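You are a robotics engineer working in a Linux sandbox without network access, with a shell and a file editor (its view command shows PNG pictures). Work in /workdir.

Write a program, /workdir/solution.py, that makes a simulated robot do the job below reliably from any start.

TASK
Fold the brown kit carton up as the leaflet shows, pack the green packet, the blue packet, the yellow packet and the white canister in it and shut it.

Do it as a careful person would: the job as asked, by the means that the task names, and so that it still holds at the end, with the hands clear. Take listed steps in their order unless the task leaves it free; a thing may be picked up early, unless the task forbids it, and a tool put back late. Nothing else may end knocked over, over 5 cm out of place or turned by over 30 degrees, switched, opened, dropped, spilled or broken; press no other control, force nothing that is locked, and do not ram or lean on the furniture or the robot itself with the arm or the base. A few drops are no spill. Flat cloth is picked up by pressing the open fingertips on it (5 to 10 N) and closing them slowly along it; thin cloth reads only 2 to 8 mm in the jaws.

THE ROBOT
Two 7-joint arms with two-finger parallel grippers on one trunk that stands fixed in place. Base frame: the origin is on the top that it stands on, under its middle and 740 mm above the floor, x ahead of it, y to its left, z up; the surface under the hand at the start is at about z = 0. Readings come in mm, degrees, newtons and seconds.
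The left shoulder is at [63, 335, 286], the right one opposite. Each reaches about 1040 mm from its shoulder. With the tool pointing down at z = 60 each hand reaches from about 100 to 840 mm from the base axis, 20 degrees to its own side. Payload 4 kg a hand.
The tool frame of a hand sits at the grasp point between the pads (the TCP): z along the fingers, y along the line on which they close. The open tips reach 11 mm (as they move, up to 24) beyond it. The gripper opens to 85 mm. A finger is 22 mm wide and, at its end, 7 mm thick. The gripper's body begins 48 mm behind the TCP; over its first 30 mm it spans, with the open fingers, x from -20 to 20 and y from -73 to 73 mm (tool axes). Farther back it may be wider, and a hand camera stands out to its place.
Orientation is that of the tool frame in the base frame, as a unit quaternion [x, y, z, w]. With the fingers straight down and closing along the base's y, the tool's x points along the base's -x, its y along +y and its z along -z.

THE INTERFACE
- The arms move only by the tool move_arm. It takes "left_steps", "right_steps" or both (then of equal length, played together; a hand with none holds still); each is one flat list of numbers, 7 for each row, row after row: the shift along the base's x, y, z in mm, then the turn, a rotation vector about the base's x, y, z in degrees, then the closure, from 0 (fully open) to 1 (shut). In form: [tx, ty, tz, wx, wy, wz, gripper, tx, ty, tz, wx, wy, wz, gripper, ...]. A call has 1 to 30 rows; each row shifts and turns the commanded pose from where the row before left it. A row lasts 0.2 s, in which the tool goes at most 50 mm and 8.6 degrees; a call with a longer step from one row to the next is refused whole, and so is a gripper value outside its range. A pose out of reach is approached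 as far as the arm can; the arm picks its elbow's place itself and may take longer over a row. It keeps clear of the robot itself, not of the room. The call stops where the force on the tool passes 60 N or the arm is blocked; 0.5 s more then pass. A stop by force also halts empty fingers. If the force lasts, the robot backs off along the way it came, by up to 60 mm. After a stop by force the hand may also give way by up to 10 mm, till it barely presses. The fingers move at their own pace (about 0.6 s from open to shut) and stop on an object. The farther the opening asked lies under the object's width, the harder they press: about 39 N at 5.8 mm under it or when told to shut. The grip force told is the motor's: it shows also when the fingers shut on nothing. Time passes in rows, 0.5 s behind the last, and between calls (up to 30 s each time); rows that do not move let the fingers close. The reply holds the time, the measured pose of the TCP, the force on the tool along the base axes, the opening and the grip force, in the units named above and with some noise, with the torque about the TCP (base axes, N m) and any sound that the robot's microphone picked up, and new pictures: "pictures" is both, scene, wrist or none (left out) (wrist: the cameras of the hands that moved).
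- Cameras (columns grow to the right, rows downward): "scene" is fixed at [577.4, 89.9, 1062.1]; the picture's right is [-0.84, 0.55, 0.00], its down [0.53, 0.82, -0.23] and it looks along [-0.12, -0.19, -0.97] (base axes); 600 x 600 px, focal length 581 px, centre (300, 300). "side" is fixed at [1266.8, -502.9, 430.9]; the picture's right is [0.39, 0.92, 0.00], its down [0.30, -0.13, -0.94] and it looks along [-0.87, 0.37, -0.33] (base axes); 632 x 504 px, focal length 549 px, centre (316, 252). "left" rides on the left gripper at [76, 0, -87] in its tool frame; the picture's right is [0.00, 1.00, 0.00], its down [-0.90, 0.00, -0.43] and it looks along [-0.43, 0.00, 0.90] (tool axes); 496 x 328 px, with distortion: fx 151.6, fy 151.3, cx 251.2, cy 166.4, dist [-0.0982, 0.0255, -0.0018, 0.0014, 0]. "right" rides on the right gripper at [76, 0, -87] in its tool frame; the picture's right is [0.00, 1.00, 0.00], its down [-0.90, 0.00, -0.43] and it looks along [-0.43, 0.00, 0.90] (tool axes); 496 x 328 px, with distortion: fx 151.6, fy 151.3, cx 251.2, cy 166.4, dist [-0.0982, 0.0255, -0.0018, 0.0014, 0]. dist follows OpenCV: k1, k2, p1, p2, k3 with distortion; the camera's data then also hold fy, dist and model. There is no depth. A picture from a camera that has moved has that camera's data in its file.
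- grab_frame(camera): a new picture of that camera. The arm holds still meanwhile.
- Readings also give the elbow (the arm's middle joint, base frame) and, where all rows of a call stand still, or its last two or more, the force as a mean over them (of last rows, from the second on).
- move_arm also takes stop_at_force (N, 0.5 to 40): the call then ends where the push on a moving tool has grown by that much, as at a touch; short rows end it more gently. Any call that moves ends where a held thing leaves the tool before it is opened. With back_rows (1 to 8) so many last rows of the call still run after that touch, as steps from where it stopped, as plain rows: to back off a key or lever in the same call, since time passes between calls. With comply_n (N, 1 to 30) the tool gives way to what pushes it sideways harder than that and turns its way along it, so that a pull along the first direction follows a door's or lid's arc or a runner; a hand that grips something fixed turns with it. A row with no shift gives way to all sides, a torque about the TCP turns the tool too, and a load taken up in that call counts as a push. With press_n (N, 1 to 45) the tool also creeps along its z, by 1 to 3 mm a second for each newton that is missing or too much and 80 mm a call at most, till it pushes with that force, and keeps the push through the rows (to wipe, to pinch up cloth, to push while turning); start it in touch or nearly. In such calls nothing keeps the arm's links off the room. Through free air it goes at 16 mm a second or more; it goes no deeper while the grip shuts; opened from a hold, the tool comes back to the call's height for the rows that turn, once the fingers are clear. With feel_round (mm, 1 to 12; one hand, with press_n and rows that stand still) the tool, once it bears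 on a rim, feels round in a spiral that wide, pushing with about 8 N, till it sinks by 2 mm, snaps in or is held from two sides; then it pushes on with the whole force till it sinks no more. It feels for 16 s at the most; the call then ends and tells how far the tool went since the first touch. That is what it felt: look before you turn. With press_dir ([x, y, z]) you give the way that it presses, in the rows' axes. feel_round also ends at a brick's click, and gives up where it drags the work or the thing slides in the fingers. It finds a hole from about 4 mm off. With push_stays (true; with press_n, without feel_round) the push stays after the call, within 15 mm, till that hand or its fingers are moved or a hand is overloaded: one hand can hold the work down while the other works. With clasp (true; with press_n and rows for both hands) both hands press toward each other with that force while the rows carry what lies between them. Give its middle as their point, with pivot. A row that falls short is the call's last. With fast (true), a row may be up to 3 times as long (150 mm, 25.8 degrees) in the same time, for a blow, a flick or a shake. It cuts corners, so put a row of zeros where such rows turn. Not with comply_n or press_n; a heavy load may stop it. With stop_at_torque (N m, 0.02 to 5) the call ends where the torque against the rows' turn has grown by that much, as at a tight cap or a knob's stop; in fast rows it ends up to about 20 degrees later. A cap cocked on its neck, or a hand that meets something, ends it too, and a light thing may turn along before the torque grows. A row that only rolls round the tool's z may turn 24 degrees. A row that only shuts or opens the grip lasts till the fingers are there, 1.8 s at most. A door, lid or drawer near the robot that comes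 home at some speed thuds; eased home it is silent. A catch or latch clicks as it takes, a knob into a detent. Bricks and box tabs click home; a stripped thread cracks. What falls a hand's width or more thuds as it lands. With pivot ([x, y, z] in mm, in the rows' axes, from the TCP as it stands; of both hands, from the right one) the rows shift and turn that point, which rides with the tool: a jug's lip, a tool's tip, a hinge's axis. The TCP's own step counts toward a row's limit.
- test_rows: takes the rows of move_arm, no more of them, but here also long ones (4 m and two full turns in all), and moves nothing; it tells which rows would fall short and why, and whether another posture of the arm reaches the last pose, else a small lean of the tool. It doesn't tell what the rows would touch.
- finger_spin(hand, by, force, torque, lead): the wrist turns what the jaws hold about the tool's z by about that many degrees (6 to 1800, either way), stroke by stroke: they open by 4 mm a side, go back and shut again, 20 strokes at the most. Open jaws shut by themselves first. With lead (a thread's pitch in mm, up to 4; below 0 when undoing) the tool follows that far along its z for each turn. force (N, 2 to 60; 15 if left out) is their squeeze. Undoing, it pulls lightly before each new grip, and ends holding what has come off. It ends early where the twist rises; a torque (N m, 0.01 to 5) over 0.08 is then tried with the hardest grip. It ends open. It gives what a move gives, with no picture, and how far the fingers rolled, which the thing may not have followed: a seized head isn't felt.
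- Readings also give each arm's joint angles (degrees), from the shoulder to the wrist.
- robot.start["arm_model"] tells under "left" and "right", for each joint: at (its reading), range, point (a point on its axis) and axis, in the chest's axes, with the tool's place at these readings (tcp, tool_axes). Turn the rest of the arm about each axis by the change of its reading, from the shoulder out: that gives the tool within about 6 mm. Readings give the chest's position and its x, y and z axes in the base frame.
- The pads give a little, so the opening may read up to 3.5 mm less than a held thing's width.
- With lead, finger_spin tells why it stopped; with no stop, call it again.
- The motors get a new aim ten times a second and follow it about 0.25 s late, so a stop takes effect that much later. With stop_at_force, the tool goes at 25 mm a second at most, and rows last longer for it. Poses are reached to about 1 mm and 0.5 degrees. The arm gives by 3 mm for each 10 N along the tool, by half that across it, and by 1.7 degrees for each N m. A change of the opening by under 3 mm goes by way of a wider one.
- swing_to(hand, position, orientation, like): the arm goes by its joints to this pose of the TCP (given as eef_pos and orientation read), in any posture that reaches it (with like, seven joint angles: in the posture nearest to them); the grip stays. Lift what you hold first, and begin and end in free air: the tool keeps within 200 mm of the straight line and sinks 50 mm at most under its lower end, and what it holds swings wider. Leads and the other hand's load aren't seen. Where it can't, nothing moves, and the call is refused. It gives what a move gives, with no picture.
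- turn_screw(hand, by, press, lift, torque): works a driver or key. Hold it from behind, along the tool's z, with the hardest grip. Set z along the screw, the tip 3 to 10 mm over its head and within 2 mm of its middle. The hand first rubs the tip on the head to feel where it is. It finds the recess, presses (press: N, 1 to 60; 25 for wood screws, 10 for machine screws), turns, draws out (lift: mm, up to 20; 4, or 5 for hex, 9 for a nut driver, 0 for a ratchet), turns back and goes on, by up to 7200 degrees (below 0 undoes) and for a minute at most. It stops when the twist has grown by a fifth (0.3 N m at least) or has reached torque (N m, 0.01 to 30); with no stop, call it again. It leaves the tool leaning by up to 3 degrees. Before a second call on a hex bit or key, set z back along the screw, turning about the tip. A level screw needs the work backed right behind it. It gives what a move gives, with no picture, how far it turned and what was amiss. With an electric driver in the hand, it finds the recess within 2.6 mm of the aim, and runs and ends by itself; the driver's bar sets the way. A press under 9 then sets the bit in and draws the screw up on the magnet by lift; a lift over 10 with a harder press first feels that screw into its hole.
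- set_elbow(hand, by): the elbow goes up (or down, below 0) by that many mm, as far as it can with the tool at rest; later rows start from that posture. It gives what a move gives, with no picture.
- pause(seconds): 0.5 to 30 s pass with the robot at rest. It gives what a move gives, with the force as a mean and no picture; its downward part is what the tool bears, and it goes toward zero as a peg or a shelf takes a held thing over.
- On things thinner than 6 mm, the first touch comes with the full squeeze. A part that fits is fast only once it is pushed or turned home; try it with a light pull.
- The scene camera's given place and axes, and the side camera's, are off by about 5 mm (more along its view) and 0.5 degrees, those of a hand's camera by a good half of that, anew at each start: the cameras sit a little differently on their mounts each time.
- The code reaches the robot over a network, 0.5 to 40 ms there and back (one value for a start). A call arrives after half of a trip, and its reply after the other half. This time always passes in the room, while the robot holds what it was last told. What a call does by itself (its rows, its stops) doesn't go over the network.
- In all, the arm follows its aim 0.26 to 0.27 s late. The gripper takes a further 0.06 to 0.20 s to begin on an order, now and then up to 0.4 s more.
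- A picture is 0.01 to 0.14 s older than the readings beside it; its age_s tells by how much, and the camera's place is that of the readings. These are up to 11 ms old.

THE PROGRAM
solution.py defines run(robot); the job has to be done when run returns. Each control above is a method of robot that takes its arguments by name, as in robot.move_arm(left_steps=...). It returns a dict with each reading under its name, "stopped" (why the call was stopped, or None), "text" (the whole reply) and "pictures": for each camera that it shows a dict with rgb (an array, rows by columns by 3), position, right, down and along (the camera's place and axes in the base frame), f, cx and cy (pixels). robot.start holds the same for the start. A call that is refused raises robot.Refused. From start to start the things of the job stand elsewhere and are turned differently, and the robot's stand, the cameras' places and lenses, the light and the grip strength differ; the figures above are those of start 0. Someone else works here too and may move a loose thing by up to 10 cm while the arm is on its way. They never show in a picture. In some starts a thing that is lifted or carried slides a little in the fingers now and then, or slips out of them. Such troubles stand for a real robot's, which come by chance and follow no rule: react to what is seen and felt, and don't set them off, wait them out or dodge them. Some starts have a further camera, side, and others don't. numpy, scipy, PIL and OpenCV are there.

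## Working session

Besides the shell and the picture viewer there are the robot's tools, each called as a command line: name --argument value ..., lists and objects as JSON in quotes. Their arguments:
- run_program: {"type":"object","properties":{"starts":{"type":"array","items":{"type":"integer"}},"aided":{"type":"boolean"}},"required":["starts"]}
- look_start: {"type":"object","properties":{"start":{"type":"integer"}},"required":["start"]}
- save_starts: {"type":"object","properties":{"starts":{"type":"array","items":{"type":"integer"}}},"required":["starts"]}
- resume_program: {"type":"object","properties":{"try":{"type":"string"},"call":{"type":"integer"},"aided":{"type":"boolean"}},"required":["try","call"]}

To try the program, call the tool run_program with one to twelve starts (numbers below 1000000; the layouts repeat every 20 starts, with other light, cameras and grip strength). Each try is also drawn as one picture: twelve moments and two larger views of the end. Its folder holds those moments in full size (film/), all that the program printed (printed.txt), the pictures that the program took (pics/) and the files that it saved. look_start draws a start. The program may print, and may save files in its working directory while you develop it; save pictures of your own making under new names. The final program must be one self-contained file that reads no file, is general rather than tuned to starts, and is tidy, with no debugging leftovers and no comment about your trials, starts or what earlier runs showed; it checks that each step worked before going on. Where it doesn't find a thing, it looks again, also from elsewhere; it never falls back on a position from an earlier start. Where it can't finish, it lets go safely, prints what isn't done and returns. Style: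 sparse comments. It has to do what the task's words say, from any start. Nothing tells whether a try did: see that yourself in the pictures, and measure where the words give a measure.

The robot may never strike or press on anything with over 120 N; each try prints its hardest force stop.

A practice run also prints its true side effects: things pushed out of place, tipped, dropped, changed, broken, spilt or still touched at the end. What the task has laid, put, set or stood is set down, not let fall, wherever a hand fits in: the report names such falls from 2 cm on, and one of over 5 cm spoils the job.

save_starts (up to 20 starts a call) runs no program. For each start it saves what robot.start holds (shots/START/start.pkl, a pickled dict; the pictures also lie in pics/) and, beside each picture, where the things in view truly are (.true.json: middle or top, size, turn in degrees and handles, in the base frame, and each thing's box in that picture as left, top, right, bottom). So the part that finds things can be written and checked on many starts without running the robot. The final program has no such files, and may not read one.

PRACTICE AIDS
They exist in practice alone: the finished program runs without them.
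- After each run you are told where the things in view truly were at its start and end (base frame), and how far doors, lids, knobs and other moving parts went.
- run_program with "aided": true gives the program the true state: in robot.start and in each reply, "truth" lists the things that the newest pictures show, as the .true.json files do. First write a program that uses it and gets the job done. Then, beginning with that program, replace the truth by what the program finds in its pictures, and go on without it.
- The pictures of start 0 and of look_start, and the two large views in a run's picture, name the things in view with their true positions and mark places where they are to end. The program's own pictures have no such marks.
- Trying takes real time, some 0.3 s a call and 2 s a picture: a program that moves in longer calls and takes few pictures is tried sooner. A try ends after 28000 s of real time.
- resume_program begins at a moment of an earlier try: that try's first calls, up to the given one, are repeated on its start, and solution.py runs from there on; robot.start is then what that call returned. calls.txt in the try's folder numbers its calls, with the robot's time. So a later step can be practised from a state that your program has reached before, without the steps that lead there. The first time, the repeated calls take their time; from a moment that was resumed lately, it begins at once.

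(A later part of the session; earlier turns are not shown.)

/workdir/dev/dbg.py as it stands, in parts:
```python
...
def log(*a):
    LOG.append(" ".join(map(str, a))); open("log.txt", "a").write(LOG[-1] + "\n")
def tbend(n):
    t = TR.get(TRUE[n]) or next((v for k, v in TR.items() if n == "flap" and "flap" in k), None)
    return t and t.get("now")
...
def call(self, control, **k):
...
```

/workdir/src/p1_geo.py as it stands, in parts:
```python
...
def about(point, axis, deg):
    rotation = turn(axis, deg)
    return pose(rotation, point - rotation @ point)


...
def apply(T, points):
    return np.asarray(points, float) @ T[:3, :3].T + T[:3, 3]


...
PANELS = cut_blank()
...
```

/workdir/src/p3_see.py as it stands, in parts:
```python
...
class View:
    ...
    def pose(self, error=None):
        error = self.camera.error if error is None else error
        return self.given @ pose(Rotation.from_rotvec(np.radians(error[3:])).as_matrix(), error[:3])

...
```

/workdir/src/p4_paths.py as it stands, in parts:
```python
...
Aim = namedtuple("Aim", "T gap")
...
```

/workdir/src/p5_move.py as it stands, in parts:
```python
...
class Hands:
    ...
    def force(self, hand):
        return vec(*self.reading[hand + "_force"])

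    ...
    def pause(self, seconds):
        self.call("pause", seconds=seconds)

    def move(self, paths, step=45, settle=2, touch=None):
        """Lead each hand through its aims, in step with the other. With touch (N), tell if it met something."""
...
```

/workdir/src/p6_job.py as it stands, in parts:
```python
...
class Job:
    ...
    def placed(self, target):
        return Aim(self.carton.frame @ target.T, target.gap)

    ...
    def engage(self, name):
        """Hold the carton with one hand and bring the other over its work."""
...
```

```bash
cd /workdir; cat dev/mk.py; cat src/p2_arm.py
```

```text
import sys,glob,base64,os
o=dict(a.split('=') for a in sys.argv[1:] if '=' in a)
src=''.join(open(f).read() for f in sorted(glob.glob('/workdir/src/p*.py')))
if 'final' not in sys.argv:
    src+=open('/workdir/dev/dbg.py').read()+f"\nLAST={o.get('last')}\nRETRY={o.get('retry',1)}\nRESUME=None\n"
    if 'res' in o:
        b=[open(glob.glob(f'/workdir/runs/{int(r.split("_")[0]):03d}_start'+(r.split("_")+["*"])[1])[0]+'/state.pkl','rb').read() for r in o['res'].split(',')]
        src+="_R=%r\n"%[base64.b64encode(x) for x in b]
        src+='''_run=run
def run(robot):
    global RESUME, RESUME_START
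    pick=min(_R,key=lambda b:min(abs(k["t"]-robot.start["time_s"]) for k in pickle.loads(base64.b64decode(b))["hist"]))
    RESUME=pickle.loads(base64.b64decode(pick)); RESUME_START=pickle.loads(base64.b64decode(pick))["start"]
    _run(robot)
'''
    if 'x' in o: src+=open(f"/workdir/dev/{o['x']}.py").read()
open('/workdir/solution.py','w').write(src); compile(src,'s','exec'); print(src.count('\n'),'lines')


# ---------------------------------------------------------------- the arms

UPPER_ARM, FOREARM, HAND = 421.0, 314.4, 311.0
TIP = 24.0
SWIVELS = vec(0, 25, -25, 50, -50)
HAND_BALLS = vec(
    (0, 0, 10, 14), (0, 25, -30, 18), (0, -25, -30, 18), (0, 45, -60, 25), (0, -45, -60, 25), (0, 0, -90, 42),
    (0, 0, -140, 46), (0, 0, -195, 48), (0, 0, -250, 52), (78, 0, -90, 24), (58, 28, -152, 22), (58, -28, -152, 22),
    (-48, 0, -115, 26))
FOREARM_AT, UPPER_ARM_AT = np.linspace(0, 1, 7)[:, None], np.linspace(0.14, 0.82, 6)[:, None]
RADII = np.r_[HAND_BALLS[:, 3], [62] * len(FOREARM_AT), [64] * len(UPPER_ARM_AT)]
JOINT_LOW, JOINT_HIGH = vec(-175, -126, -175, 8, -175, -117, -175), vec(175, 126, 175, 145, 175, 117, 175)
MAST = vec((0, 0, 20, 50), (55, 0, 90, 38), (-60, 0, 90, 38), (-150, 0, 850, 75),
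           *[(14 - 0.21 * z, 0, z, 45) for z in range(110, 800, 75)])


def upright(camera_side):
    """Tool axes with the fingers straight down."""
    return np.column_stack([camera_side, np.cross(-Z, camera_side), -Z])


class Arm:
    """A shoulder-elbow-wrist arm. Its angles q are the joint readings with like signs on both sides."""

    def __init__(self, start, hand):
        self.side = 1 if hand == "left" else -1
        self.signs = vec(-self.side, 1, self.side, 1, self.side, 1, self.side)
        joints = vec(*start["arm_model"][hand]["point"]) + start["chest position"]
        self.shoulder = vec(*joints[0, :2], joints[1, 2])
        self.column = vec(*[(*self.shoulder[:2], z, 55) for z in np.linspace(30, self.shoulder[2], 5)])

    def solve(self, T, swivel):
        """Angles for poses T with the third joint at swivel; NaN where they are out of reach."""
        R = T[..., :3, :3]
        d = T[..., :3, 3] - HAND * R[..., 2] - self.shoulder
        with np.errstate(invalid="ignore"):
            q4 = np.degrees(np.arccos((norm(d) ** 2 - UPPER_ARM ** 2 - FOREARM ** 2) / (2 * UPPER_ARM * FOREARM)))
            aside = FOREARM * sin(q4) * sin(swivel)
            ahead = np.sqrt(norm(d[..., :2]) ** 2 - aside ** 2)
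        q1 = wrap(atan(d[..., 1], d[..., 0]) - atan(aside, ahead))
        q2 = atan(ahead, d[..., 2]) - atan(FOREARM * sin(q4) * cos(swivel), UPPER_ARM + FOREARM * cos(q4))
        W = np.swapaxes(turn(Z, q1) @ turn(Y, q2) @ turn(Z, swivel) @ turn(Y, q4), -1, -2) @ R
        wrist = (atan(W[..., 1, 2], W[..., 0, 2]), atan(norm(W[..., :2, 2]), W[..., 2, 2]),
                 atan(-W[..., 2, 1], W[..., 2, 0]))
        return np.stack(np.broadcast_arrays(q1, q2, swivel, q4, *wrist), -1)

    def links(self, q):
        """Elbow, wrist, tool point and tool axes."""
        q = np.moveaxis(q, -1, 0)
        upper = turn(Z, q[0]) @ turn(Y, q[1])
        fore = upper @ turn(Z, q[2]) @ turn(Y, q[3])
        axes = fore @ turn(Z, q[4]) @ turn(Y, q[5]) @ turn(Z, q[6] + 180)
        elbow = self.shoulder + UPPER_ARM * upper[..., 2]
        wrist = elbow + FOREARM * fore[..., 2]
        return elbow, wrist, wrist + HAND * axes[..., 2], axes

    def balls(self, q):
        return self.balls_on(*self.links(q))

    def balls_on(self, elbow, wrist, point, axes):
        """Centres of the balls that stand for hand, forearm and upper arm."""
        elbow, wrist, point = elbow[..., None, :], wrist[..., None, :], point[..., None, :]
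        return np.concatenate([point + HAND_BALLS[:, :3] @ np.swapaxes(axes, -1, -2),
                               wrist + FOREARM_AT * (elbow - wrist),
                               elbow + UPPER_ARM_AT * (self.shoulder - elbow)], -2)

    def tool_pose(self, q):
        _, _, point, axes = self.links(q)
        return pose(axes, point)

    def poised(self, bearing, radius, z, roll=0):
        """Angles with the tool pointing down, at a bearing from the shoulder."""
        out = turn(Z, bearing) @ X
        q = self.solve(pose(upright(out), self.shoulder * (1, 1, 0) + radius * out + z * Z), 0)
        return np.r_[q[:6], roll]


def joint_margin(q):
    return (np.minimum(q - JOINT_LOW, JOINT_HIGH - q) * (1, 1, 1, 1.5, 1, 1, 1)).min(-1)


def ball_gaps(a, radii_a, b, radii_b):
    """The gap from each ball of a to the nearest ball of b."""
    squares = (a * a).sum(-1)[..., :, None] + (b * b).sum(-1)[..., None, :] - 2 * a @ np.swapaxes(b, -1, -2)
    return (np.sqrt(np.maximum(squares, 0)) - radii_b).min(-1) - radii_a


Way = namedtuple("Way", "score hand index q")


class Planner:
    """Rates paths by their room: degrees from the joint limits or mm from obstacles, whichever is less."""

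    ENOUGH = 28

    def __init__(self, start):
        self.arms = {hand: Arm(start, hand) for hand in HANDS}
        self.fixed = np.vstack([MAST] + [arm.column for arm in self.arms.values()])
        self.feet = vec((0, 0), *[arm.shoulder[:2] for arm in self.arms.values()])
        self.leaflet, self.floor = None, 0
        self.chance = np.random.default_rng(0)

    def room(self, balls, obstacles=None):
        """How far each ball of an arm stays from everything else."""
        room = ball_gaps(balls, RADII, self.fixed[:, :3], self.fixed[:, 3])
        room[..., -3:] = np.inf
        if obstacles is not None:
            room = np.minimum(room, ball_gaps(balls, RADII, obstacles[:, :3], obstacles[:, 3]))
        if self.leaflet is not None:
            room = np.minimum(room, leaflet_distance(self.leaflet, balls) - RADII - 10)
        return room

    def rate(self, hand, paths, obstacles=None):
        """Score, angles and balls of each path (an array of poses) in its best posture."""
        arm = self.arms[hand]
        q = arm.solve(paths[:, None], SWIVELS[:, None])
        balls = arm.balls(q)
        room = np.min([joint_margin(q), 1.3 * q[..., 5], self.room(balls, obstacles).min(-1)], 0)
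        room = np.nan_to_num(room, nan=-99).min(-1)
        room[(np.abs(np.diff(q, axis=2)) > 150).any((2, 3))] = -99
        score = np.minimum(room, self.ENOUGH) - 0.05 * np.abs(SWIVELS) + 0.02 * arm.side * -SWIVELS
        best = np.arange(len(paths)), score.argmax(1)
        return score[best], q[best], balls[best]

    def one_hand(self, paths, obstacles, cost=0):
        ways = []
        for hand in HANDS:
            score, q, _ = self.rate(hand, paths, obstacles[hand])
            score = score - cost - 0.02 * np.nan_to_num(np.abs(q[:, :, [0, 6]]).max(1).sum(-1))
            ways.append(Way(score.max(), hand, score.argmax(), q[score.argmax()]))
        return max(ways, key=lambda way: way.score)

    def two_hands(self, holds, works, together, costs):
        """The best pair of a holding and a working path; together lists the keys that are held at one time."""
        pairs = []
        for holder, worker in (HANDS, HANDS[::-1]):
            (hold_score, hold_q, a), (work_score, work_q, b) = self.rate(holder, holds), self.rate(worker, works)
            score = np.minimum.outer(hold_score, work_score)
            i, j = np.nonzero(score >= 0)
            if len(i):
                gap = ball_gaps(a[:, together[0]][i], RADII, b[:, together[1]][j], RADII).min((1, 2))
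                score[i, j] = np.minimum(score[i, j], 1.5 * gap + 12)
            i, j = np.unravel_index((score - costs[holder]).argmax(), score.shape)
            pairs.append((Way(score[i, j] - costs[holder][i, j], holder, i, hold_q[i]),
                          Way(score[i, j], worker, j, work_q[j])))
        return max(pairs, key=lambda pair: pair[0].score)

    def route(self, hand, start, goal, obstacles):
        """Postures through which the arm swings clear of everything from start to goal."""
        arm = self.arms[hand]

        def room(q):
            balls = arm.balls(q)
            return np.minimum(self.room(balls, obstacles), balls[..., 2] - RADII - self.floor)

        def legs(a, b):
            """The cost of straight swings, and how deep they cut into things. Near its ends a route may be tight."""
            q = np.linspace(*np.broadcast_arrays(a, b), 32)
            had = room(q)
            wanted = np.min([room(end) + 0.5 * np.abs(q - end).max(-1)[..., None] for end in (start, goal)], 0)
            lack = np.maximum(0, np.minimum(wanted, 40) - had - 2).max((0, -1))
            return lack + 0.005 * np.abs(q[-1] - q[0]).max(-1) + 0.5, (np.minimum(wanted, 10) - had).max((0, -1))

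        routes = [(*legs(start, goal), [])]
        if routes[0][0] > 2:
            stops = self.stops_between(arm, start, goal)
            stops = stops[room(stops).min(-1) > 25]
            (out, out_cut), (home, home_cut) = legs(start, stops), legs(stops, goal)
            routes += zip(out + home, np.maximum(out_cut, home_cut), stops[:, None])
            if min(route[0] for route in routes) > 4 and len(stops):
                i, j = vec(*itertools.product(out.argsort()[:10], home.argsort()[:10])).astype(int).T
                cost, cut = legs(stops[i], stops[j])
                routes += zip(out[i] + cost + home[j], np.max([out_cut[i], cut, home_cut[j]], 0), zip(stops[i], stops[j]))
        _, cut, stops = min(routes, key=lambda route: route[0])
        if cut > 18:
            raise Setback("the arm has no free way")
        return [start, *stops, goal]

    def stops_between(self, arm, start, goal):
        """Postures to try on the way: over both ends, drawn in toward the shoulder, and some at random."""
        stops = []
        for q in (start, goal):
            for offset in itertools.product((0, -90, 90), (0, -90, 90), (110, 230)):
                stop = arm.solve(shift(offset) @ arm.tool_pose(q), q[2])
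                stops.append(stop if q[5] > 0 else np.r_[stop[:4], wrap(stop[4] + 180), -stop[5], wrap(stop[6] + 180)])
            stops += [arm.poised(q[0] + aside, 330, z, q[6]) for aside in (0, 30, -30) for z in (300, 450)]
        scatter = self.chance.normal(0, 1, (80, 7)) * (25, 25, 25, 25, 25, 30, 25)
        stops = np.vstack([stops, np.linspace(start, goal, len(scatter)) + scatter])
        return stops[np.nan_to_num(joint_margin(stops)) > 5]
```

```bash
cd /workdir; cat > dev/x_mom.py <<'EOF'

def loosen_back(self):
    holder, _, hand, tool = self.engage("pinch")
    C = self.carton.frame; Ci = np.linalg.inv(C)
    def wrench():
        self.hands.pause(1.5)
        return np.r_[self.hands.force(hand), self.hands.reading[hand + "_wrist_torque"]]
    def mv(path, **k): self.hands.move({hand: [self.placed(t) for t in path]}, **k)
    mv([tool.at(0, 55, 60), tool.at(0, 55), tool.at(0, 55), tool.at(0, 25)])
    w0 = wrench()
    mv([tool.at(0, 0)], settle=4)
    def at(b, l):
        T, g = tool.at(0, 0)
        return Aim(about(PANELS["back"].crease, Y, b) @ about(PANELS["lid"].crease, Y, l) @ T, g)
    def meas(b, l):
        mv([at(b, l)])
        w = wrench() - w0; F = w[:3] @ C[:3, :3]; M = w[3:] @ C[:3, :3]
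        p = apply(Ci, self.hands.pose(hand)[:3, 3])
        cb = PANELS["back"].crease; cl = apply(about(cb, Y, b), PANELS["lid"].crease)
        self.hands.call("grab_frame", camera="scene")
        log(f"  b{b} l{l} true {tbend('back')} {tbend('lid')} Mb {-(np.cross(p - cb, F) / 1000 + M)[1]:.3f} Ml {-(np.cross(p - cl, F) / 1000 + M)[1]:.3f}", F)
    for b in (0, 3, 6, 10, 15, 20, 30, 45, 40, 30, 20, 12, 8, 12, 20, 30, 45, 55, 45, 30, 20): meas(b, 0)
    for l in (3, 6, 10, 15, 20, 30, 35, 30, 20, 10, 5, 10, 20, 30): meas(20, l)
Job.loosen_back = loosen_back
EOF
python3 dev/mk.py res=53_110 last=13 retry=0 x=x_mom
```

```text
2073 lines
```

resume_program --try "053_start110" --call 468 --aided true

```text
start 110: the program ran to its end; ended at 1054 s after 122 calls; force stops 0; side effects: kit carton front is still touched; kit carton inner is still touched; kit carton left dust is still touched; picture: runs/054_start110/film.png
truly, at the start (base frame, mm): brown kit carton middle [252.0, -12.0, 2.0], turned -96.0 degrees; green packet middle [184.0, 211.0, 9.0], turned -64.0 degrees; brown kit carton inside top [254.0, -12.0, 3.0], turned -96.0 degrees; blue packet middle [295.0, 233.0, 9.0], turned -148.0 degrees; yellow packet middle [165.0, -237.0, 9.0], turned -78.0 degrees; white canister middle [256.0, -218.0, 9.0], turned 127.0 degrees; brown kit carton right lid wing middle [431.0, -136.0, 2.0], turned to 0.0 degrees (shut 90.0, open 0.0); brown kit carton left lid wing middle [452.0, 74.0, 2.0], turned to 0.0 degrees (shut 90.0, open 0.0); brown kit carton left back ear middle [359.0, 94.0, 2.0], turned to 0.0 degrees (shut 90.0, open 0.0); brown kit carton lid flap middle [525.0, -39.0, 2.0], turned to 0.0 degrees (shut 90.0,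 open 0.0); brown kit carton right back ear middle [336.0, -137.0, 2.0], turned to 0.0 degrees (shut 90.0, open 0.0); brown kit carton lid middle [439.0, -30.0, 2.0], turned to -0.0 degrees (shut 90.0, open 0.0); carton leaflet middle [488.0, 373.0, 133.0], turned -80.0 degrees; brown kit carton back wall middle [348.0, -22.0, 2.0], turned to -0.0 degrees (shut 90.0, open 0.0); brown kit carton left side middle [263.0, 103.0, 2.0], turned to 0.0 degrees (shut 90.0, open 0.0); brown kit carton right side middle [241.0, -128.0, 2.0], turned to 0.0 degrees (shut 90.0, open 0.0)
truly, at the end (base frame, mm): brown kit carton middle [520.0, -22.0, 2.0], turned 165.0 degrees; green packet middle [184.0, 211.0, 9.0], turned -64.0 degrees; brown kit carton inside top [519.0, -24.0, 3.0], turned 165.0 degrees; blue packet middle [295.0, 233.0, 9.0], turned -148.0 degrees; yellow packet middle [165.0, -237.0, 9.0], turned -78.0 degrees; white canister middle [250.0, -251.0, 9.0], turned 128.0 degrees; brown kit carton wall top middle [538.0, 44.0, 51.0], turned to 82.3 degrees (shut 90.0, open 0.0); brown kit carton inner wall middle [537.0, 41.0, 28.0], turned to 98.2 degrees (shut 90.0, open 0.0); brown kit carton left lid wing middle [566.0, -188.0, 84.0], turned to 89.6 degrees (shut 90.0, open 0.0); brown kit carton front wall middle [538.0, 47.0, 27.0], turned to 89.6 degrees (shut 90.0, open 0.0); brown kit carton right front ear middle [477.0, 60.0, 27.0], turned to 89.6 degrees (shut 90.0, open 0.0); brown kit carton left front ear middle [598.0, 28.0, 27.0], turned to 89.6 degrees (shut 90.0, open 0.0); brown kit carton lid middle [478.0, -177.0, 70.0], turned to 28.1 degrees (shut 90.0, open 0.0); brown kit carton lid flap middle [468.0, -216.0, 140.0], turned to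 47.5 degrees (shut 90.0, open 0.0); brown kit carton right side middle [431.0, 2.0, 26.0], turned to 88.9 degrees (shut 90.0, open 0.0); brown kit carton left back ear middle [564.0, -106.0, 27.0], turned to 87.5 degrees (shut 90.0, open 0.0)
truly, parts that move: brown kit carton right lid wing turns from 90 (shut) to 0 (open) degrees: 0 at the start, 0 to 148.5 on the way, 86.7 at the end; brown kit carton left lid wing turns from 90 (shut) to 0 (open) degrees: 0 at the start, 0 to 145.6 on the way, 89.6 at the end; brown kit carton left back ear turns from 90 (shut) to 0 (open) degrees: 0 at the start, -12.2 to 153.5 on the way, 87.5 at the end; brown kit carton lid flap turns from 90 (shut) to 0 (open) degrees: 0 at the start, 0 to 91.3 on the way, 47.5 at the end; brown kit carton right back ear turns from 90 (shut) to 0 (open) degrees: 0 at the start, -13.5 to 153.1 on the way, 87.6 at the end; brown kit carton lid turns from 90 (shut) to 0 (open) degrees: -0 at the start, -1.1 to 32.4 on the way, 28.1 at the end; brown kit carton back wall turns from 90 (shut) to 0 (open) degrees: -0 at the start, -1 to 1.3 on the way, 0 at the end; brown kit carton left side turns from 90 (shut) to 0 (open) degrees: 0 at the start, 0 to 140.4 on the way, 88.9 at the end
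END call 590 real 175 fr=90 to=82 in=98 ba=0 li=28 fl=48 s+=89 e++=90 e-+=88 s-=89 w-=90 e+-=90 e--=88
```

```bash
cd /workdir; cat runs/054_start110/log.txt | cut -c1-170
```

```text
resumed 910.2 910.4
STEP 12 call 468 t=910 real=0 loosening the back wall
  474 919s look a0.99 [519. -22.  75.] err [ 1.  1. -0.] fr=90/90 to=90/82 in=90/97 fl=47 s+=89/89 w+=88 e++=90/90 e-+=87/88 s-=89/89 w-=84 e+-=90/90 e--=89/88
      do 475 l [68.   0.7 26.9] F [ 1.  0. -0.] w40.1 q3 0>0 q6 50
  482 930s look a0.97 [520. -22.  75.] err [ 1.3  0.3 -0.4] w-=85/85
  engage left right WallJaws F [1. 0. 0.]
  b0 l0 true 0.0 0.0 Mb 0.141 Ml 0.136 [-0.3  0.3 -0.1]
  b3 l0 true 0.0 0.3 Mb 0.101 Ml 0.044 [-0.9 -1.5 -1.1]
  b6 l0 true 0.0 1.1 Mb 0.077 Ml 0.044 [-0.7 -0.2 -0.6]
  b10 l0 true 0.0 2.8 Mb 0.247 Ml 0.156 [-1.7 -0.8 -1.6]
  b15 l0 true 0.0 4.4 Mb 0.245 Ml 0.152 [-2.1  0.1 -1.4]
  b20 l0 true 0.0 5.6 Mb 0.343 Ml 0.209 [-2.8 -0.5 -1.9]
  b30 l0 true 0.0 6.2 Mb 0.255 Ml 0.153 [-2.8 -0.1 -0.8]
  b45 l0 true 0.0 5.1 Mb 0.233 Ml 0.112 [-3.1 -0.9 -0.4]
  b40 l0 true 0.0 3.3 Mb 0.174 Ml 0.086 [-2.4 -0.7 -0.3]
  b30 l0 true 0.0 1.6 Mb 0.153 Ml 0.092 [-1.3 -0.2 -0.7]
  b20 l0 true 0.0 -0.2 Mb 0.136 Ml 0.064 [-2.1 -0.6 -0.8]
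  b12 l0 true 0.0 -0.6 Mb 0.081 Ml 0.069 [ 0.3 -0.  -0.3]
  b8 l0 true 0.0 -0.3 Mb 0.034 Ml 0.043 [ 0.6 -1.   0.1]
  b12 l0 true 0.0 0.1 Mb 0.188 Ml 0.122 [ 1.1  0.6 -1.6]
  b20 l0 true 0.0 1.0 Mb 0.104 Ml 0.071 [-0.  -0.2 -0.7]
  b30 l0 true 0.0 2.9 Mb 0.280 Ml 0.161 [-2.4 -0.3 -1.4]
  b45 l0 true 0.0 3.4 Mb 0.236 Ml 0.092 [-3.1 -1.1 -1. ]
  b55 l0 true 0.0 3.0 Mb 0.234 Ml 0.074 [-2.8 -0.8 -1.7]
  b45 l0 true 0.0 1.9 Mb 0.120 Ml 0.046 [-1.2 -0.8 -0.9]
  b30 l0 true 0.0 0.1 Mb -0.083 Ml -0.075 [-1.4 -2.   1. ]
  b20 l0 true 0.0 -1.1 Mb 0.145 Ml 0.117 [-0.3 -0.4 -0.5]
  b20 l3 true 0.0 1.8 Mb 0.046 Ml 0.076 [-0.1 -0.2  0.7]
  b20 l6 true 0.0 4.5 Mb 0.045 Ml 0.103 [-0.1  0.1  1.3]
  b20 l10 true 0.0 8.4 Mb -0.074 Ml 0.043 [ 0.6 -0.3  2.3]
  b20 l15 true 0.0 12.2 Mb -0.096 Ml 0.073 [0.2 0.1 3.6]
  b20 l20 true 0.0 17.3 Mb 0.017 Ml 0.163 [-0.4 -0.2  3.3]
  b20 l30 true 0.0 28.2 Mb 0.012 Ml 0.171 [-1.5 -0.4  4. ]
  b20 l35 true 0.0 32.4 Mb 0.098 Ml 0.242 [-1.9 -1.1  3.8]
  b20 l30 true 0.0 28.2 Mb 0.119 Ml 0.178 [-0.9 -0.6  1.6]
  b20 l20 true 0.0 18.1 Mb 0.027 Ml 0.055 [-0.   0.1  0.6]
  b20 l10 true 0.0 10.1 Mb 0.035 Ml -0.019 [ 0.4  0.1 -1.3]
  b20 l5 true 0.0 5.0 Mb 0.083 Ml 0.001 [-0.8  0.2 -1.5]
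  b20 l10 true 0.0 7.9 Mb 0.245 Ml 0.137 [-2.6 -0.5 -1.4]
  b20 l20 true 0.0 18.3 Mb 0.017 Ml 0.021 [-0.3 -0.4  0.2]
  b20 l30 true 0.0 28.1 Mb 0.114 Ml 0.202 [-2.2 -1.1  2.7]
PRINT END call 590 real 175 fr=90 to=82 in=98 ba=0 li=28 fl=48 s+=89 e++=90 e-+=88 s-=89 w-=90 e+-=90 e--=88
```

```bash
cd /workdir; cat dev/off.py dev/ed.py; ls dev; for s in 104 106; do echo == $s; tail -32 runs/053_start$s/log.txt | cut -c1-200; done
```

```text
import sys,pickle,glob,time,numpy as np
sys.path.insert(0,'/workdir/dev')
np.set_printoptions(precision=1,suppress=True,linewidth=200)
g={}
for f in sorted(glob.glob('/workdir/src/p*.py')): exec(compile(open(f).read(),f,'exec'),g)
globals().update(g)
def load(run,start,i=-1):
    S=pickle.load(open(f'/workdir/runs/{run:03d}_start{start}/state.pkl','rb')); k=S['hist'][i]
    st=pickle.load(open(f'/workdir/shots/{start%20}/start.pkl','rb')); st.update({a:b for a,b in S['start'].items() if a!='pictures'})
    class R: start=st
    j=Job(R()); j.carton=Carton(*k['carton']); j.table=Table(k['table'][0]); j.table.brinks=k['table'][1]
    j.things,j.packed=k['things'],k['packed']; j.planner.leaflet,j.planner.floor=k['leaflet'],55
    if k['i']>8: j.set=LOCKED; j.carton=j.carton.bent(LOCKED)
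    for h in HANDS: put(j,h,j.planner.arms[h].poised(j.planner.arms[h].side*70,330,375))
    return j
def put(j,h,q):
    a=j.planner.arms[h]; e,w,p,ax=a.links(q); r=j.hands.reading=dict(j.hands.reading)
    r[h+'_eef_pos']=p; r[h+'_orientation']=Rotation.from_matrix(ax).as_quat(); r[h+'_elbow']=e; r[h+'_joint angles']=q*a.signs
def pairgap(a,b):
    d=norm(a[:,None]-b)-RADII[:,None]-RADII; i,k=np.unravel_index(d.argmin(),d.shape); return round(d.min()),int(i),int(k)
import json,os
def views_of(j,run,start,first,count=4):
    """views from saved pictures numbered first.. ; arms taken as parked"""
    d=f'/workdir/runs/{run:03d}_start{start}'; S=pickle.load(open(d+'/state.pkl','rb')); cams=S['hist'][-1]['cams']; V=[]
    for n in range(first,first+count):
        for f in glob.glob(f'{d}/pics/{n:03d}_*.png'):
            name=f.split('_')[-1][:-4]; p=json.load(open(f[:-3]+'json')); p['rgb']=cv2.imread(f)[...,::-1]
            c=Camera(name,p); c.error,c.cast=cams[name]
            body=np.vstack([j.hands.balls(h)[len(HAND_BALLS)*(h==name):] for h in HANDS] if name not in HANDS else [np.zeros((1,4))])
            body[:,3]=np.minimum(body[:,3]+7,62)*(name not in HANDS)*j.mask
            v=View(c,p,body); v.sort_out(j.planner.leaflet); v.rgb=p['rgb']; V.append(v)
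    return V
Job.mask=0
def overlay(V,carton,f='/workdir/tmp/m.png',size=480,reach=4):
    ims=[]
    for v in V:
        uv=v.project(np.vstack([s.reshape(-1,3) for s in carton.slabs().values()])); uv=uv[np.isfinite(uv).all(1)]
        c=(uv.min(0)+uv.max(0))/2; w=np.ptp(uv,axis=0).max()*0.55+5; s=size/(2*w); M=np.array([[s,0,size/2-s*c[0]],[0,s,size/2-s*c[1]]])
        im=cv2.warpAffine(v.rgb[...,::-1].copy(),M,(size,size),flags=cv2.INTER_CUBIC); im=cv2.convertScaleAbs(im,alpha=1.4); raw=im.copy()
        for sl in carton.slabs().values():
            p=v.project(sl[1])
            if np.isfinite(p).all(): cv2.polylines(im,[np.round(p@M[:,:2].T+M[:,2]).astype(np.int32)],True,(0,255,0),1)
        panel,pts,nrm,seen,n=measure_edges(v,carton,reach); p=v.project(panel_points(carton,panel,pts)); q=p+nrm*(seen-(p*nrm).sum(1))[:,None]
        for a in q@M[:,:2].T+M[:,2]: cv2.circle(im,tuple(np.round(a).astype(int)),2,(0,0,255),-1)
        ims.append(np.vstack([raw,im]))
    cv2.imwrite(f,np.hstack(ims))
def sub(f, a, b, n=1):
    s=open(f).read(); assert s.count(a)==n, (f, a, s.count(a)); open(f,'w').write(s.replace(a,b))
def between(f, a, b, new):
    s=open(f).read(); i=s.index(a); j=s.index(b,i+1) if b else len(s); open(f,'w').write(s[:i]+new+s[j:])
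P1,P2,P3,P4,P5,P6=['/workdir/src/'+n+'.py' for n in 'p1_geo p2_arm p3_see p4_paths p5_move p6_job'.split()]
DBG='/workdir/dev/dbg.py'
build.py
dbg.py
e1.py
e10.py
e11.py
e12.py
e13.py
e14.py
e2.py
e3.py
e4.py
e5.py
e6.py
e7.py
e8.py
e9.py
ed.py
kin.py
lay.py
lg.sh
lib0.py
mk.py
off.py
prim.py
ts.py
ts2.py
tst.py
tv.py
tv2.py
viz.py
x1.py
x_mom.py
== 104
STEP 0 call 0 t=0 real=0 finding the things
  swing off 33 right [ 61.  -1.   0. 131.   0.  49.   1.] [ 21.   1.  40. 131.  -1.  49.   2.]
    things g:2/1 b:1/1 y:1/1 w:2/-0
  37 92s survey a0.95 [ 236. -229.  329.] err [-0.9 -1.   0.1]
  cams scene[ 2.1  3.8 -4.1  0.2 -0.2  0. ] right[ 1.8  1.7 -1.2  0.1  0.1 -0.3] left[ 1.9  1.6  6.2 -0.  -0.1  0.1] side[-1.9  1.3 -9.4  0.1 -0.1 -0. ] leaflet (array([ -40., -656.]), [-34.0, -657.0,
STEP 1 call 37 t=92 real=118 folding the sides ('side', 1) 10 79
  station [480.  -20.  329.1] {'e++': 27, 'e-+': 27, 's-': 21, 's+': 27, 'e--': 28, 'in': 22, 'fr': 23, 'e+-': 28}
  probe [572.5  17.9] False
  station [ 480.  -100.   329.1] {'e++': 27, 'e-+': 27, 's-': 18, 's+': 27, 'e--': 16, 'in': 24, 'fr': 24, 'e+-': 28}
  probe [572.5 -62.1] False
  station [ 445.  -100.   329.1] {'s+': 27, 'e--': 13, 's-': 9, 'e++': 27, 'in': 26, 'fr': 27, 'e-+': 27, 'e+-': 28}
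  probe [537.5 -62.1] False
PRINT FAILED 1 folding the sides [('side', 1), 10, 79] GiveUp('there is no place where both hands can work on the carton')
== 106
  589 1016s look a0.99 [ 414. -100.  -90.] err [-0.6 -1.  -0.1] ba=12/11 li=31/32 w+=89/87 e--=89/87
    things w:1/0
  carry white canister [ 52.8 113.9   0. ] [ 385.  -127.3  -90.1]
  596 1026s look a0.97 [ 415. -101.  -90.] err [-0.  -0.4 -0.3]
    things w:0/0
  ! 602 move_arm ["stopped in row 1 (right hand): the force on the tool changed by as much as was asked; the commanded pose now lies on the row's line, as far along as the tool got"]
  606 1044s look a0.93 [ 414. -102.  -90.] err [ 1.2 -0.7 -0.1] ba=5/11 li=37/32
    things w:1/-0
STEP 18 call 607 t=1048 real=1450 shutting the lid
  611 1053s look a0.97 [ 416. -101.  -90.] err [0.3 0.7 0.1] ba=11/11 li=32/32 w+=83/87 e--=86/87
      do 612 r [68.3 81.5 55.2] F [-1. -0. 10.] w0.0 q3 2>0 q6 84 ba=10.7 li=31.5 fl=47.5 w+=87.2 w-=86.5 [-0. -1.  2.]
  619 1060s look a0.97 [ 415. -102.  -90.] err [ 0.7 -0.1 -0.1] w+=88/87 e--=89/87
  engage right left Tuck F [ 0.  1. 10.]
      do 620 l [-107.2  -17.8  159.1] F [ 0. -0.  0.] w0.3 q3 1>-2 q6 40 oF [-1. -0. 10.] ba=10.7 li=69.2 fl=49.3 w+=87.2 w-=86.4 [-1.  0.  2.]
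      do 623 l [-46.6 -18.3  63. ] F [-1.  1. -0.] w0.3 q3 1>-6 q6 24 oF [-0. -0.  0.] ba=16.6 li=55.4 fl=47.3 w+=87.0 w-=86.2 [98.  9.  2.]
      do 626 r [41.1 45.5 95.9] F [-0. -0. -0.] w70.1 q3 2>1 q6 72 oF [-0.  0. -0.] ba=16.6 li=55.3 fl=47.3 w+=87.0 w-=86.2 [98.  9.  2.]
      do 629 l [-84.9  45.5  34.6] F [-2.  1.  2.] w0.3 q3 1>15 q6 42 oF [ 0. -0.  1.] ba=1.4 li=52.7 fl=60.7 w+=87.0 w-=86.2 [130.   0.   3.]
      do 632 r [31.9 45.2 87.1] F [-0.  1. -0.] w70.1 q3 2>0 q6 72 oF [-2.  1.  1.] ba=1.4 li=52.7 fl=60.7 w+=87.0 w-=86.2 [130.   0.   3.]
      do 635 r [28.9 45.3 81.2] F [ 0. -1.  1.] w70.1 q3 2>2 q6 69 oF [-0.  0.  2.] ba=1.4 li=52.6 fl=60.7 w+=87.0 w-=86.2 [130.   0.   3.]
      do 638 r [24.2 45.3 75.6] F [ 0.  0. -0.] w70.1 q3 2>4 q6 68 oF [-1.  0.  1.] ba=1.4 li=52.6 fl=60.7 w+=87.0 w-=86.2 [130.   0.   3.]
      do 641 r [21.9 45.7 74.6] F [-0. -0. -0.] w70.1 q3 2>4 q6 67 oF [-1.  0.  2.] ba=1.4 li=52.6 fl=60.7 w+=87.0 w-=86.2 [130.   0.   3.]
      do 644 r [22.9 44.9 68.1] F [-0. -1.  0.] w70.1 q3 2>5 q6 65 oF [-2. -0.  1.] ba=1.4 li=52.6 fl=60.7 w+=87.0 w-=86.2 [130.   0.   3.]
      do 647 r [23.  45.2 65. ] F [ 0. -1. -0.] w70.1 q3 2>4 q6 66 oF [-0.  1.  0.] ba=1.4 li=52.6 fl=60.8 w+=86.3 w-=86.2 [130.   0.   3.]
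      do 650 r [25.9 45.1 63.8] F [-1. -1. -0.] w70.1 q3 2>3 q6 66 oF [-1.  0.  2.] ba=1.4 li=52.6 fl=60.7 w+=84.5 w-=86.2 [130.   0.   3.]
      do 653 r [40.4 45.  50.7] F [-0.  0. -1.] w70.1 q3 2>1 q6 67 oF [-1.  0.  2.] ba=1.3 li=52.6 fl=60.7 w+=80.9 w-=86.2 [130.   0.   3.]
      do 657 r [ 42.2  45.7 114.2] F [0. 0. 0.] w70.1 q3 2>1 q6 75 oF [-1.  1.  1.] ba=1.3 li=52.5 fl=60.8 w+=80.9 w-=86.2 [130.   0.   2.]
      do 660 l [-96.4  45.4 108.3] F [-0.  0. -1.] w0.3 q3 1>18 q6 52 oF [-1. -1.  0.] ba=6.5 li=41.4 fl=47.6 w+=80.9 w-=86.2 [130.   1.   2.]
PRINT Setback: the carton is not as expected
PRINT Setback: the carton is not as expected
PRINT Setback: the carton is not as expected
PRINT Setback: the carton is not as expected
PRINT FAILED 18 shutting the lid [] GiveUp('the carton is not as expected')
```

```bash
cd /workdir; cat src/p3_see.py
```

```text
# ---------------------------------------------------------------- seeing

CARD_WARMTH = 0.13
CAMERA_DOUBT = {"scene": (6, 0.5), "side": (6, 0.5), "left": (2.5, 0.3), "right": (2.5, 0.3)}


def grow(mask, pixels):
    return cv2.dilate(mask.astype(np.uint8), np.ones((2 * pixels + 1,) * 2, np.uint8)) > 0


def fill(image, points, value):
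    if np.isfinite(points).all():
        cv2.fillConvexPoly(image, np.round(16 * hull(points)).astype(np.int32), value, shift=4)


def sample(image, uv):
    flat = np.nan_to_num(uv, nan=-9).reshape(-1, 2)
    grid = np.resize(flat, (-(-len(flat) // 1024), 1024, 2)).astype(np.float32)
    values = cv2.remap(image, grid, None, cv2.INTER_LINEAR, borderValue=float("nan"))
    return values.ravel()[:len(flat)].reshape(uv.shape[:-1])


class Camera:
    """The lens of a camera, its colour cast and the error of its mount."""

    def __init__(self, name, picture):
        self.name = name
        self.focal = vec(picture["f"], picture.get("fy", picture["f"]))
        self.centre = vec(picture["cx"], picture["cy"]) - 0.5
        self.dist = vec(*picture.get("dist", [0] * 5))
        self.error = np.zeros(6)
        rgb = picture["rgb"].reshape(-1, 3) + 1.0
        chroma = rgb / rgb.mean(1, keepdims=True)
        lit = (rgb.mean(1) > 50) & (rgb.max(1) < 245)
        self.cast = np.median(chroma[lit], 0)
        for _ in range(3):
            self.cast = np.median(chroma[lit & (np.abs(chroma - self.cast).max(1) < 0.05)], 0)
        rows, columns = picture["rgb"].shape[:2]
        self.coarse = self.rays(np.stack(np.meshgrid(np.arange(1.5, columns, 4), np.arange(1.5, rows, 4)), -1))

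    def distort(self, xy):
        k1, k2, p1, p2, k3 = self.dist
        x, y = xy[..., 0], xy[..., 1]
        r2 = x * x + y * y
        scale = np.where(r2 < 9, 1 + r2 * (k1 + r2 * (k2 + r2 * k3)), np.nan)
        return np.stack([x * scale + 2 * p1 * x * y + p2 * (r2 + 2 * x * x),
                         y * scale + 2 * p2 * x * y + p1 * (r2 + 2 * y * y)], -1)

    def rays(self, uv):
        seen = (uv - self.centre) / self.focal
        xy = seen.copy()
        for _ in range(25):
            xy += 0.5 * np.nan_to_num(seen - self.distort(xy))
        rays = np.concatenate([xy, np.ones_like(xy[..., :1])], -1)
        return rays / norm(rays)[..., None]


class View:
    """One picture, sorted by colour, with the parts that the robot hides marked blind."""

    def __init__(self, camera, picture, balls):
        self.camera = camera
        self.given = pose(np.column_stack([picture[k] for k in ("right", "down", "along")]), picture["position"])
        rgb = picture["rgb"].astype(np.float32) / camera.cast.astype(np.float32)
        self.bright = rgb.mean(2)
        red, green, blue = np.moveaxis(rgb / (3 * self.bright[..., None] + 6), -1, 0)
        self.warmth = red - blue
        self.neutral = np.maximum(np.abs(self.warmth), np.abs(green - 1 / 3)) < 0.05
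        self.colours = {
            "green packet": green - np.maximum(red, blue) > 0.035,
            "blue packet": (blue - red > 0.09) & (self.bright > 0.25 * np.median(self.bright)),
            "yellow packet": (self.warmth > 0.08) & (green - blue > 0.6 * self.warmth + 0.016),
        }
        self.dark = (self.bright < 0.6 * np.median(self.bright)) & (self.warmth < 0.05)
        self.hidden = self.covered_by(balls)
        self.card = self.board = None

    def pose(self, error=None):
        error = self.camera.error if error is None else error
        return self.given @ pose(Rotation.from_rotvec(np.radians(error[3:])).as_matrix(), error[:3])

    def project(self, points, error=None):
        T = self.pose(error)
        local = (points - T[:3, 3]) @ T[:3, :3]
        depth = np.where(local[..., 2:] > 5, local[..., 2:], np.nan)
        return self.camera.distort(local[..., :2] / depth) * self.camera.focal + self.camera.centre

    def point_at(self, uv, z):
        T = self.pose()
        ray = T[:3, :3] @ self.camera.rays(uv)
        return T[:3, 3] + ray * (z - T[2, 3]) / min(ray[2], -1e-3)

    def full_size(self, coarse):
        return cv2.resize(coarse.astype(np.uint8), self.bright.shape[::-1], interpolation=cv2.INTER_NEAREST) > 0

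    def covered_by(self, balls):
        centres = apply(np.linalg.inv(self.given), balls[:, :3])
        along = self.camera.coarse @ centres.T
        return self.full_size(((along > 0) & (norm(centres) ** 2 - along ** 2 < balls[:, 3] ** 2)).any(-1))

    def covered_by_leaflet(self, leaflet, margin=20):
        T = np.linalg.inv(leaflet) @ self.pose()
        rays = self.camera.coarse @ T[:3, :3].T
        normals = vec(X, -X, Y, Z, -Z, (0, -0.883, 0.470))
        gaps = vec(210, 210, 96, 265, -margin, 85) + margin - normals @ T[:3, 3]
        speed = rays @ normals.T + 1e-9
        enter, leave = np.where(speed < 0, gaps / speed, 0).max(-1), np.where(speed > 0, gaps / speed, 1e9).min(-1)
        return self.full_size(enter < leave)

    def sort_out(self, leaflet):
        """Make the card image: 1 on card, 0 off it and NaN where the picture cannot tell."""
        if leaflet is not None:
            self.hidden = self.hidden | self.covered_by_leaflet(leaflet)
        coloured = cv2.morphologyEx(sum(self.colours.values()).astype(np.uint8), cv2.MORPH_OPEN, np.ones((2, 2)))
        blind = self.hidden | grow(self.dark, 1) | grow(coloured, 3)
        self.card = np.where(blind, np.nan, np.clip(self.warmth / CARD_WARMTH, -0.2, 1.2)).astype(np.float32)

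    def draw(self, slabs):
        """Number each pixel by the panel seen there, from 1."""
        image = np.zeros(self.bright.shape, np.uint8)
        eye = self.given[:3, 3]
        order = sorted(enumerate(slabs.values(), 1), key=lambda s: (s[1][..., 2].max() > 8, -norm(s[1].mean((0, 1)) - eye)))
        for number, slab in order:
            rim = slab + np.linspace(0, 1, 4, endpoint=False)[:, None, None, None] * (np.roll(slab, -1, 1) - slab)
            uv = self.project(rim.reshape(-1, 3))
            uv = uv[np.isfinite(uv).all(1)]
            if len(uv) > 2:
                fill(image, uv, number)
        return image


def match_on_table(views, image_of, points, weights, cell):
    """The table pose at which weighted sample points best match an image of evidence (-1 to 1)."""
    xs, ys = np.arange(-700, 1300, cell), np.arange(-1400, 1400, cell)
    grid = np.stack(np.meshgrid(xs, ys, indexing="ij"), -1)
    images = [image_of(view) for view in views]
    maps = {}
    for z in set(points[:, 2]):
        spots = np.concatenate([grid, np.full(grid.shape[:2] + (1,), z)], -1)
        seen = np.stack([sample(image, view.project(spots)) for view, image in zip(views, images)])
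        maps[z] = np.nansum(seen, 0) / (np.isfinite(seen).sum(0) + 0.5)
    rim = int(norm(points[:, :2]).max() / cell) + 1
    best = -np.inf, None
    for yaw in np.arange(0, 360, cell / 2):
        total = 0
        for (i, j), z, weight in zip(np.round(points @ turn(Z, yaw).T / cell).astype(int)[:, :2] + rim, points[:, 2], weights):
            total = total + weight * maps[z][i:len(xs) - 2 * rim + i, j:len(ys) - 2 * rim + j]
        i, j = np.unravel_index(total.argmax(), total.shape)
        if total[i, j] > best[0]:
            best = total[i, j], vec(xs[i + rim], ys[j + rim], yaw)
    return best[0] / np.abs(weights).sum(), best[1]


def find_carton(views, carton):
    """Search the whole table for a carton that is folded as far as this one."""
    slabs = carton.moved((0, 0, 0)).slabs().values()
    grid = np.stack(np.meshgrid(np.arange(-325, 215, 20), np.arange(-170, 171, 20)), -1).reshape(-1, 2)
    away = np.stack([outside(hull(slab.reshape(-1, 3)), grid) for slab in slabs])
    heights = vec(*[10 * round(slab[..., 2].mean() / 10) + CARD for slab in slabs])
    points = np.column_stack([grid, np.where(away < 1, heights[:, None], CARD).max(0)])
    near = away.min(0) < 35
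    score, place = match_on_table(views, lambda view: 2 * np.clip(view.card, 0, 1) - 1,
                                  points[near], np.where(away.min(0)[near] < 1, 1.0, -1.0), 10)
    return carton.moved(place) if score > 0.35 else None


def find_leaflet(views, carton):
    def paper(view):
        warm = np.clip((cv2.blur(view.warmth, (5, 5)) - 0.022) / 0.012, -1, 1)
        return np.where(view.hidden | view.dark | grow(view.draw(carton.slabs()), 4), np.nan, warm).astype(np.float32)

    across, up = np.meshgrid(np.linspace(-255, 255, 18), np.linspace(-0.08, 1.08, 8))
    across, up = across.ravel(), up.ravel()
    points = np.column_stack([across, -96 + 141 * up - 10 * (up < 0), np.maximum(0, 265 * up)])
    on_board = (np.abs(across) < 210) & (up > 0) & (up < 1)
    score, place = match_on_table(views, paper, points, np.where(on_board, 1.0, -0.6), 12)
    return on_table(*place) if score > 0.22 else None


def outline_samples():
    names, ends = [], []
    for name, panel in PANELS.items():
        for a, b in zip(panel.outline, np.roll(panel.outline, -1, 0)):
            length = norm(b - a)
            for t in np.arange(5, length - 3, 7):
                names.append(name)
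                ends.append((a + (b - a) * t / length, a + (b - a) * (t + 2) / length))
    return vec(*[list(PANELS).index(name) for name in names]).astype(int), vec(*ends)


EDGE_PANEL, EDGE_ENDS = outline_samples()


def panel_points(carton, panel, points):
    frames = carton.panel_frames()
    T = np.stack([frames[name] for name in PANELS])[panel]
    return (T[:, :3, :3] @ points[..., None])[..., 0] + T[:, :3, 3]


def measure_edges(view, carton, reach):
    """Find the carton's silhouette within reach pixels of where the model has it."""
    shape = (view.draw(carton.slabs()) > 0).astype(np.float32)
    faces = np.stack([at_height(EDGE_ENDS[:, 0], z) for z in (0.1, CARD)])
    uv = np.stack([view.project(panel_points(carton, EDGE_PANEL, face)) for face in faces])
    ahead = view.project(panel_points(carton, EDGE_PANEL, at_height(EDGE_ENDS[:, 1], CARD))) - uv[1]
    normal = ahead[:, ::-1] * (1, -1) / norm(ahead)[:, None]
    normal *= np.where(sample(shape, uv[1] + 3 * normal) > sample(shape, uv[1] - 3 * normal), -1, 1)[:, None]
    outer = (((uv[1] - uv[0]) * normal).sum(1) > 0).astype(int), np.arange(len(normal))
    points, uv = faces[outer], uv[outer]
    model = sample(shape, uv[:, None] + vec(-4, -1.5, 1.7, 3, 5)[:, None] * normal[:, None])
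    keep = (model[:, :2].min(1) > 0.6) & (model[:, 2:].max(1) < 0.3)
    steps = np.arange(-reach - 4, reach + 4.1, 0.5)
    windows = np.lib.stride_tricks.sliding_window_view(
        sample(view.card, uv[:, None] + steps[:, None] * normal[:, None]), 17, axis=1)
    drop = np.nan_to_num(windows[..., :8].mean(-1) - windows[..., 9:].mean(-1))
    at = (drop - 0.01 * np.abs(steps[8:-8])).argmax(1)
    window = windows[np.arange(len(at)), at]
    inner, beyond = window[:, :3].mean(1), window[:, -3:].mean(1)
    keep &= np.isfinite(window).all(1)
    in_sight = keep.sum()
    keep &= (inner > 0.65) & (beyond < 0.3)
    cover = (window[keep] - beyond[keep, None]) / (inner - beyond)[keep, None]
    offset = steps[at[keep]] + 0.5 * cover.sum(1) - 0.25
    return EDGE_PANEL[keep], points[keep], normal[keep], (uv[keep] * normal[keep]).sum(1) + offset, in_sight


def fit_carton(views, carton, loose=(), calibrate=False, reaches=(8, 4, 2)):
    """Fit the carton's place, the loose bends and, if asked, the camera mounts to the silhouettes.

    Each picture may also shift a little. Gives the model and the share of the outline in sight that agrees with it.
    """
    cameras = list({view.camera for view in views}) if calibrate else []
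    parts = np.cumsum((3, len(loose), 2 * len(views)))
    start = np.concatenate([carton.place, [carton.bends[name] for name in loose], np.zeros(2 * len(views) + 6 * len(cameras))])
    doubt = np.concatenate([(10, 10, 4), [5] * len(loose), [0.1 if calibrate else 0.35] * (2 * len(views)),
                            *[np.repeat(CAMERA_DOUBT[c.name], 3) for c in cameras]])
    x = np.concatenate([start[:parts[-1]], *[c.error for c in cameras]])

    def unpack(x):
        place, bends, shifts, errors = np.split(x, parts)
        for camera, error in zip(cameras, errors.reshape(-1, 6)):
            camera.error = error
        return carton.moved(place).bent(dict(zip(loose, bends))), shifts.reshape(-1, 2)

    def misses(x):
        model, shifts = unpack(x)
        return np.nan_to_num(np.concatenate([((view.project(panel_points(model, panel, points)) + by) * normal).sum(1) - seen
                                             for view, by, (panel, points, normal, seen, _) in zip(views, shifts, edges)]))

    def residuals(x, scale):
        miss = misses(x)
        return np.r_[np.sign(miss) * scale * np.sqrt(np.log1p((miss / scale) ** 2)), 0.5 * (x - start) / doubt]

    for reach in reaches:
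        edges = [measure_edges(view, unpack(x)[0], reach) for view in views]
        x = least_squares(residuals, x, bounds=(start - 5 * doubt, start + 5 * doubt), x_scale=doubt, max_nfev=12,
                          args=(0.25 * reach,)).x
    return unpack(x)[0], (np.abs(misses(x)) < 1.2).sum() / max(20, sum(e[-1] for e in edges))


def misfit(views, carton, regions):
    """How badly a model explains the pictures' colour and shading within the given regions."""
    slabs, total = carton.slabs(), 0.0
    for view, region in zip(views, regions):
        panel = view.draw(slabs)[region]
        shade = np.log(view.bright[region] + 5)
        mean = np.bincount(panel, shade) / np.maximum(np.bincount(panel), 1)
        total += np.abs(np.clip(view.card[region], 0, 1) - (panel > 0)).sum()
        total += 3 * np.minimum(np.abs(shade - mean[panel]), 0.25).sum()
    return total


def choose(views, models):
    """The index of the model that the pictures bear out best."""
    regions = []
    for view in views:
        drawn = np.stack([view.draw(model.slabs()) for model in models])
        regions.append(grow((drawn != drawn[0]).any(0), 4) & np.isfinite(view.card))
    return int(np.argmin([misfit(views, model, regions) for model in models]))


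def thing_outline(name):
    thing = THINGS[name]
    if thing.length == thing.width:
        return np.column_stack([cos(np.arange(0, 360, 30)), sin(np.arange(0, 360, 30))]) * thing.width / 2
    return rectangle(-thing.length, thing.length, -thing.width, thing.width) / 2


def blobs(mask):
    mask = cv2.morphologyEx(mask.astype(np.uint8), cv2.MORPH_CLOSE, np.ones((3, 3)))
    contours = cv2.findContours(mask, cv2.RETR_EXTERNAL, cv2.CHAIN_APPROX_SIMPLE)[0]
    pixel = rectangle(-0.3, 0.3, -0.3, 0.3)
    return [hull((c + pixel).reshape(-1, 2)) for c in contours if cv2.contourArea(cv2.convexHull(c)) > 25]


def share(mask, polygon):
    inside = np.zeros(mask.shape, np.uint8)
    fill(inside, polygon, 1)
    return mask[inside > 0].mean()


def middle(polygon):
    m = cv2.moments(polygon.astype(np.float32))
    return vec(m["m10"], m["m01"]) / m["m00"]


def overlap(a, b):
    a, b = a.astype(np.float32), b.astype(np.float32)
    both = cv2.intersectConvexConvex(a, b)[0]
    return both / (cv2.contourArea(a) + cv2.contourArea(b) - both)


def sightings(view, name, white, blind):
    """Blobs that have the thing's colour and silhouette, as (weight, x, y, yaw)."""
    outline = thing_outline(name)
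    shapes = [np.vstack([at_height(outline, 0), at_height(outline, THING_HEIGHT)])]
    if name in view.colours:
        colour, yaws = view.colours[name], np.arange(0, 180, 4)
        candidates = [blob for blob in blobs(colour) + blobs(colour | white)
                      if share(colour, blob) > 0.2 and share(white, blob) > 0.06]
    else:
        packets = np.zeros(white.shape, np.uint8)
        for blob in itertools.chain(*map(blobs, view.colours.values())):
            fill(packets, blob, 1)
        candidates, yaws = blobs(white & view.neutral & ~grow(packets, 1)), [0]
        shapes.append(at_height(outline, THING_HEIGHT))
    found = []
    for blob in candidates:
        centre, tried = middle(blob), []
        if np.isnan(sample(blind, blob)).any() or norm(view.point_at(centre, 0)) > 1100:
            continue
        for shape, yaw in itertools.product(shapes, yaws):
            spot = view.point_at(centre, shape[:, 2].mean())
            uv = view.project(apply(on_table(*spot[:2], yaw), shape))
            if np.isfinite(uv).all():
                drawn = hull(uv)
                off = middle(drawn) - centre
                tried.append((overlap(drawn - off, blob), yaw, *(centre - off), spot[2]))
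        if tried and max(tried)[0] > 0.72:
            fit, yaw, u, v, z = max(tried)
            spot, eye = view.point_at(vec(u, v), z), view.given[:3, 3]
            steep = eye[2] / norm(eye - spot)
            found.append(((fit - 0.68) * steep ** 2 * np.sqrt(cv2.contourArea(blob.astype(np.float32))), *spot[:2], yaw))
    return found


def find_things(views, carton, names):
    """The place (x, y, yaw) of each of these things that the views show."""
    raised = {name: slab for name, slab in carton.slabs().items() if slab[..., 2].max() > 60}
    seen = {name: [] for name in names}
    for view in views:
        blind = view.hidden | (view.draw(raised) > 0)
        blind[[0, 1, -2, -1]] = blind[:, [0, 1, -2, -1]] = True
        ground = cv2.medianBlur(np.clip(view.bright, 0, 255).astype(np.uint8), 61)
        white = (view.bright > 1.2 * np.maximum(ground, np.median(view.bright))) & (view.warmth < 0.09)
        for name in names:
            seen[name] += sightings(view, name, white, np.where(blind, np.nan, 0).astype(np.float32))
    places = {}
    for name in names:
        found = vec(*seen[name])
        if len(found):
            agree = norm(found[:, None, 1:3] - found[:, 1:3]) < 20
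            weight, x, y, yaw = found[agree[(agree @ found[:, 0]).argmax()]].T
            weight = weight ** 2 / (weight ** 2).sum()
            places[name] = vec(weight @ x, weight @ y, atan(weight @ sin(2 * yaw), weight @ cos(2 * yaw)) / 2)
    return places
```

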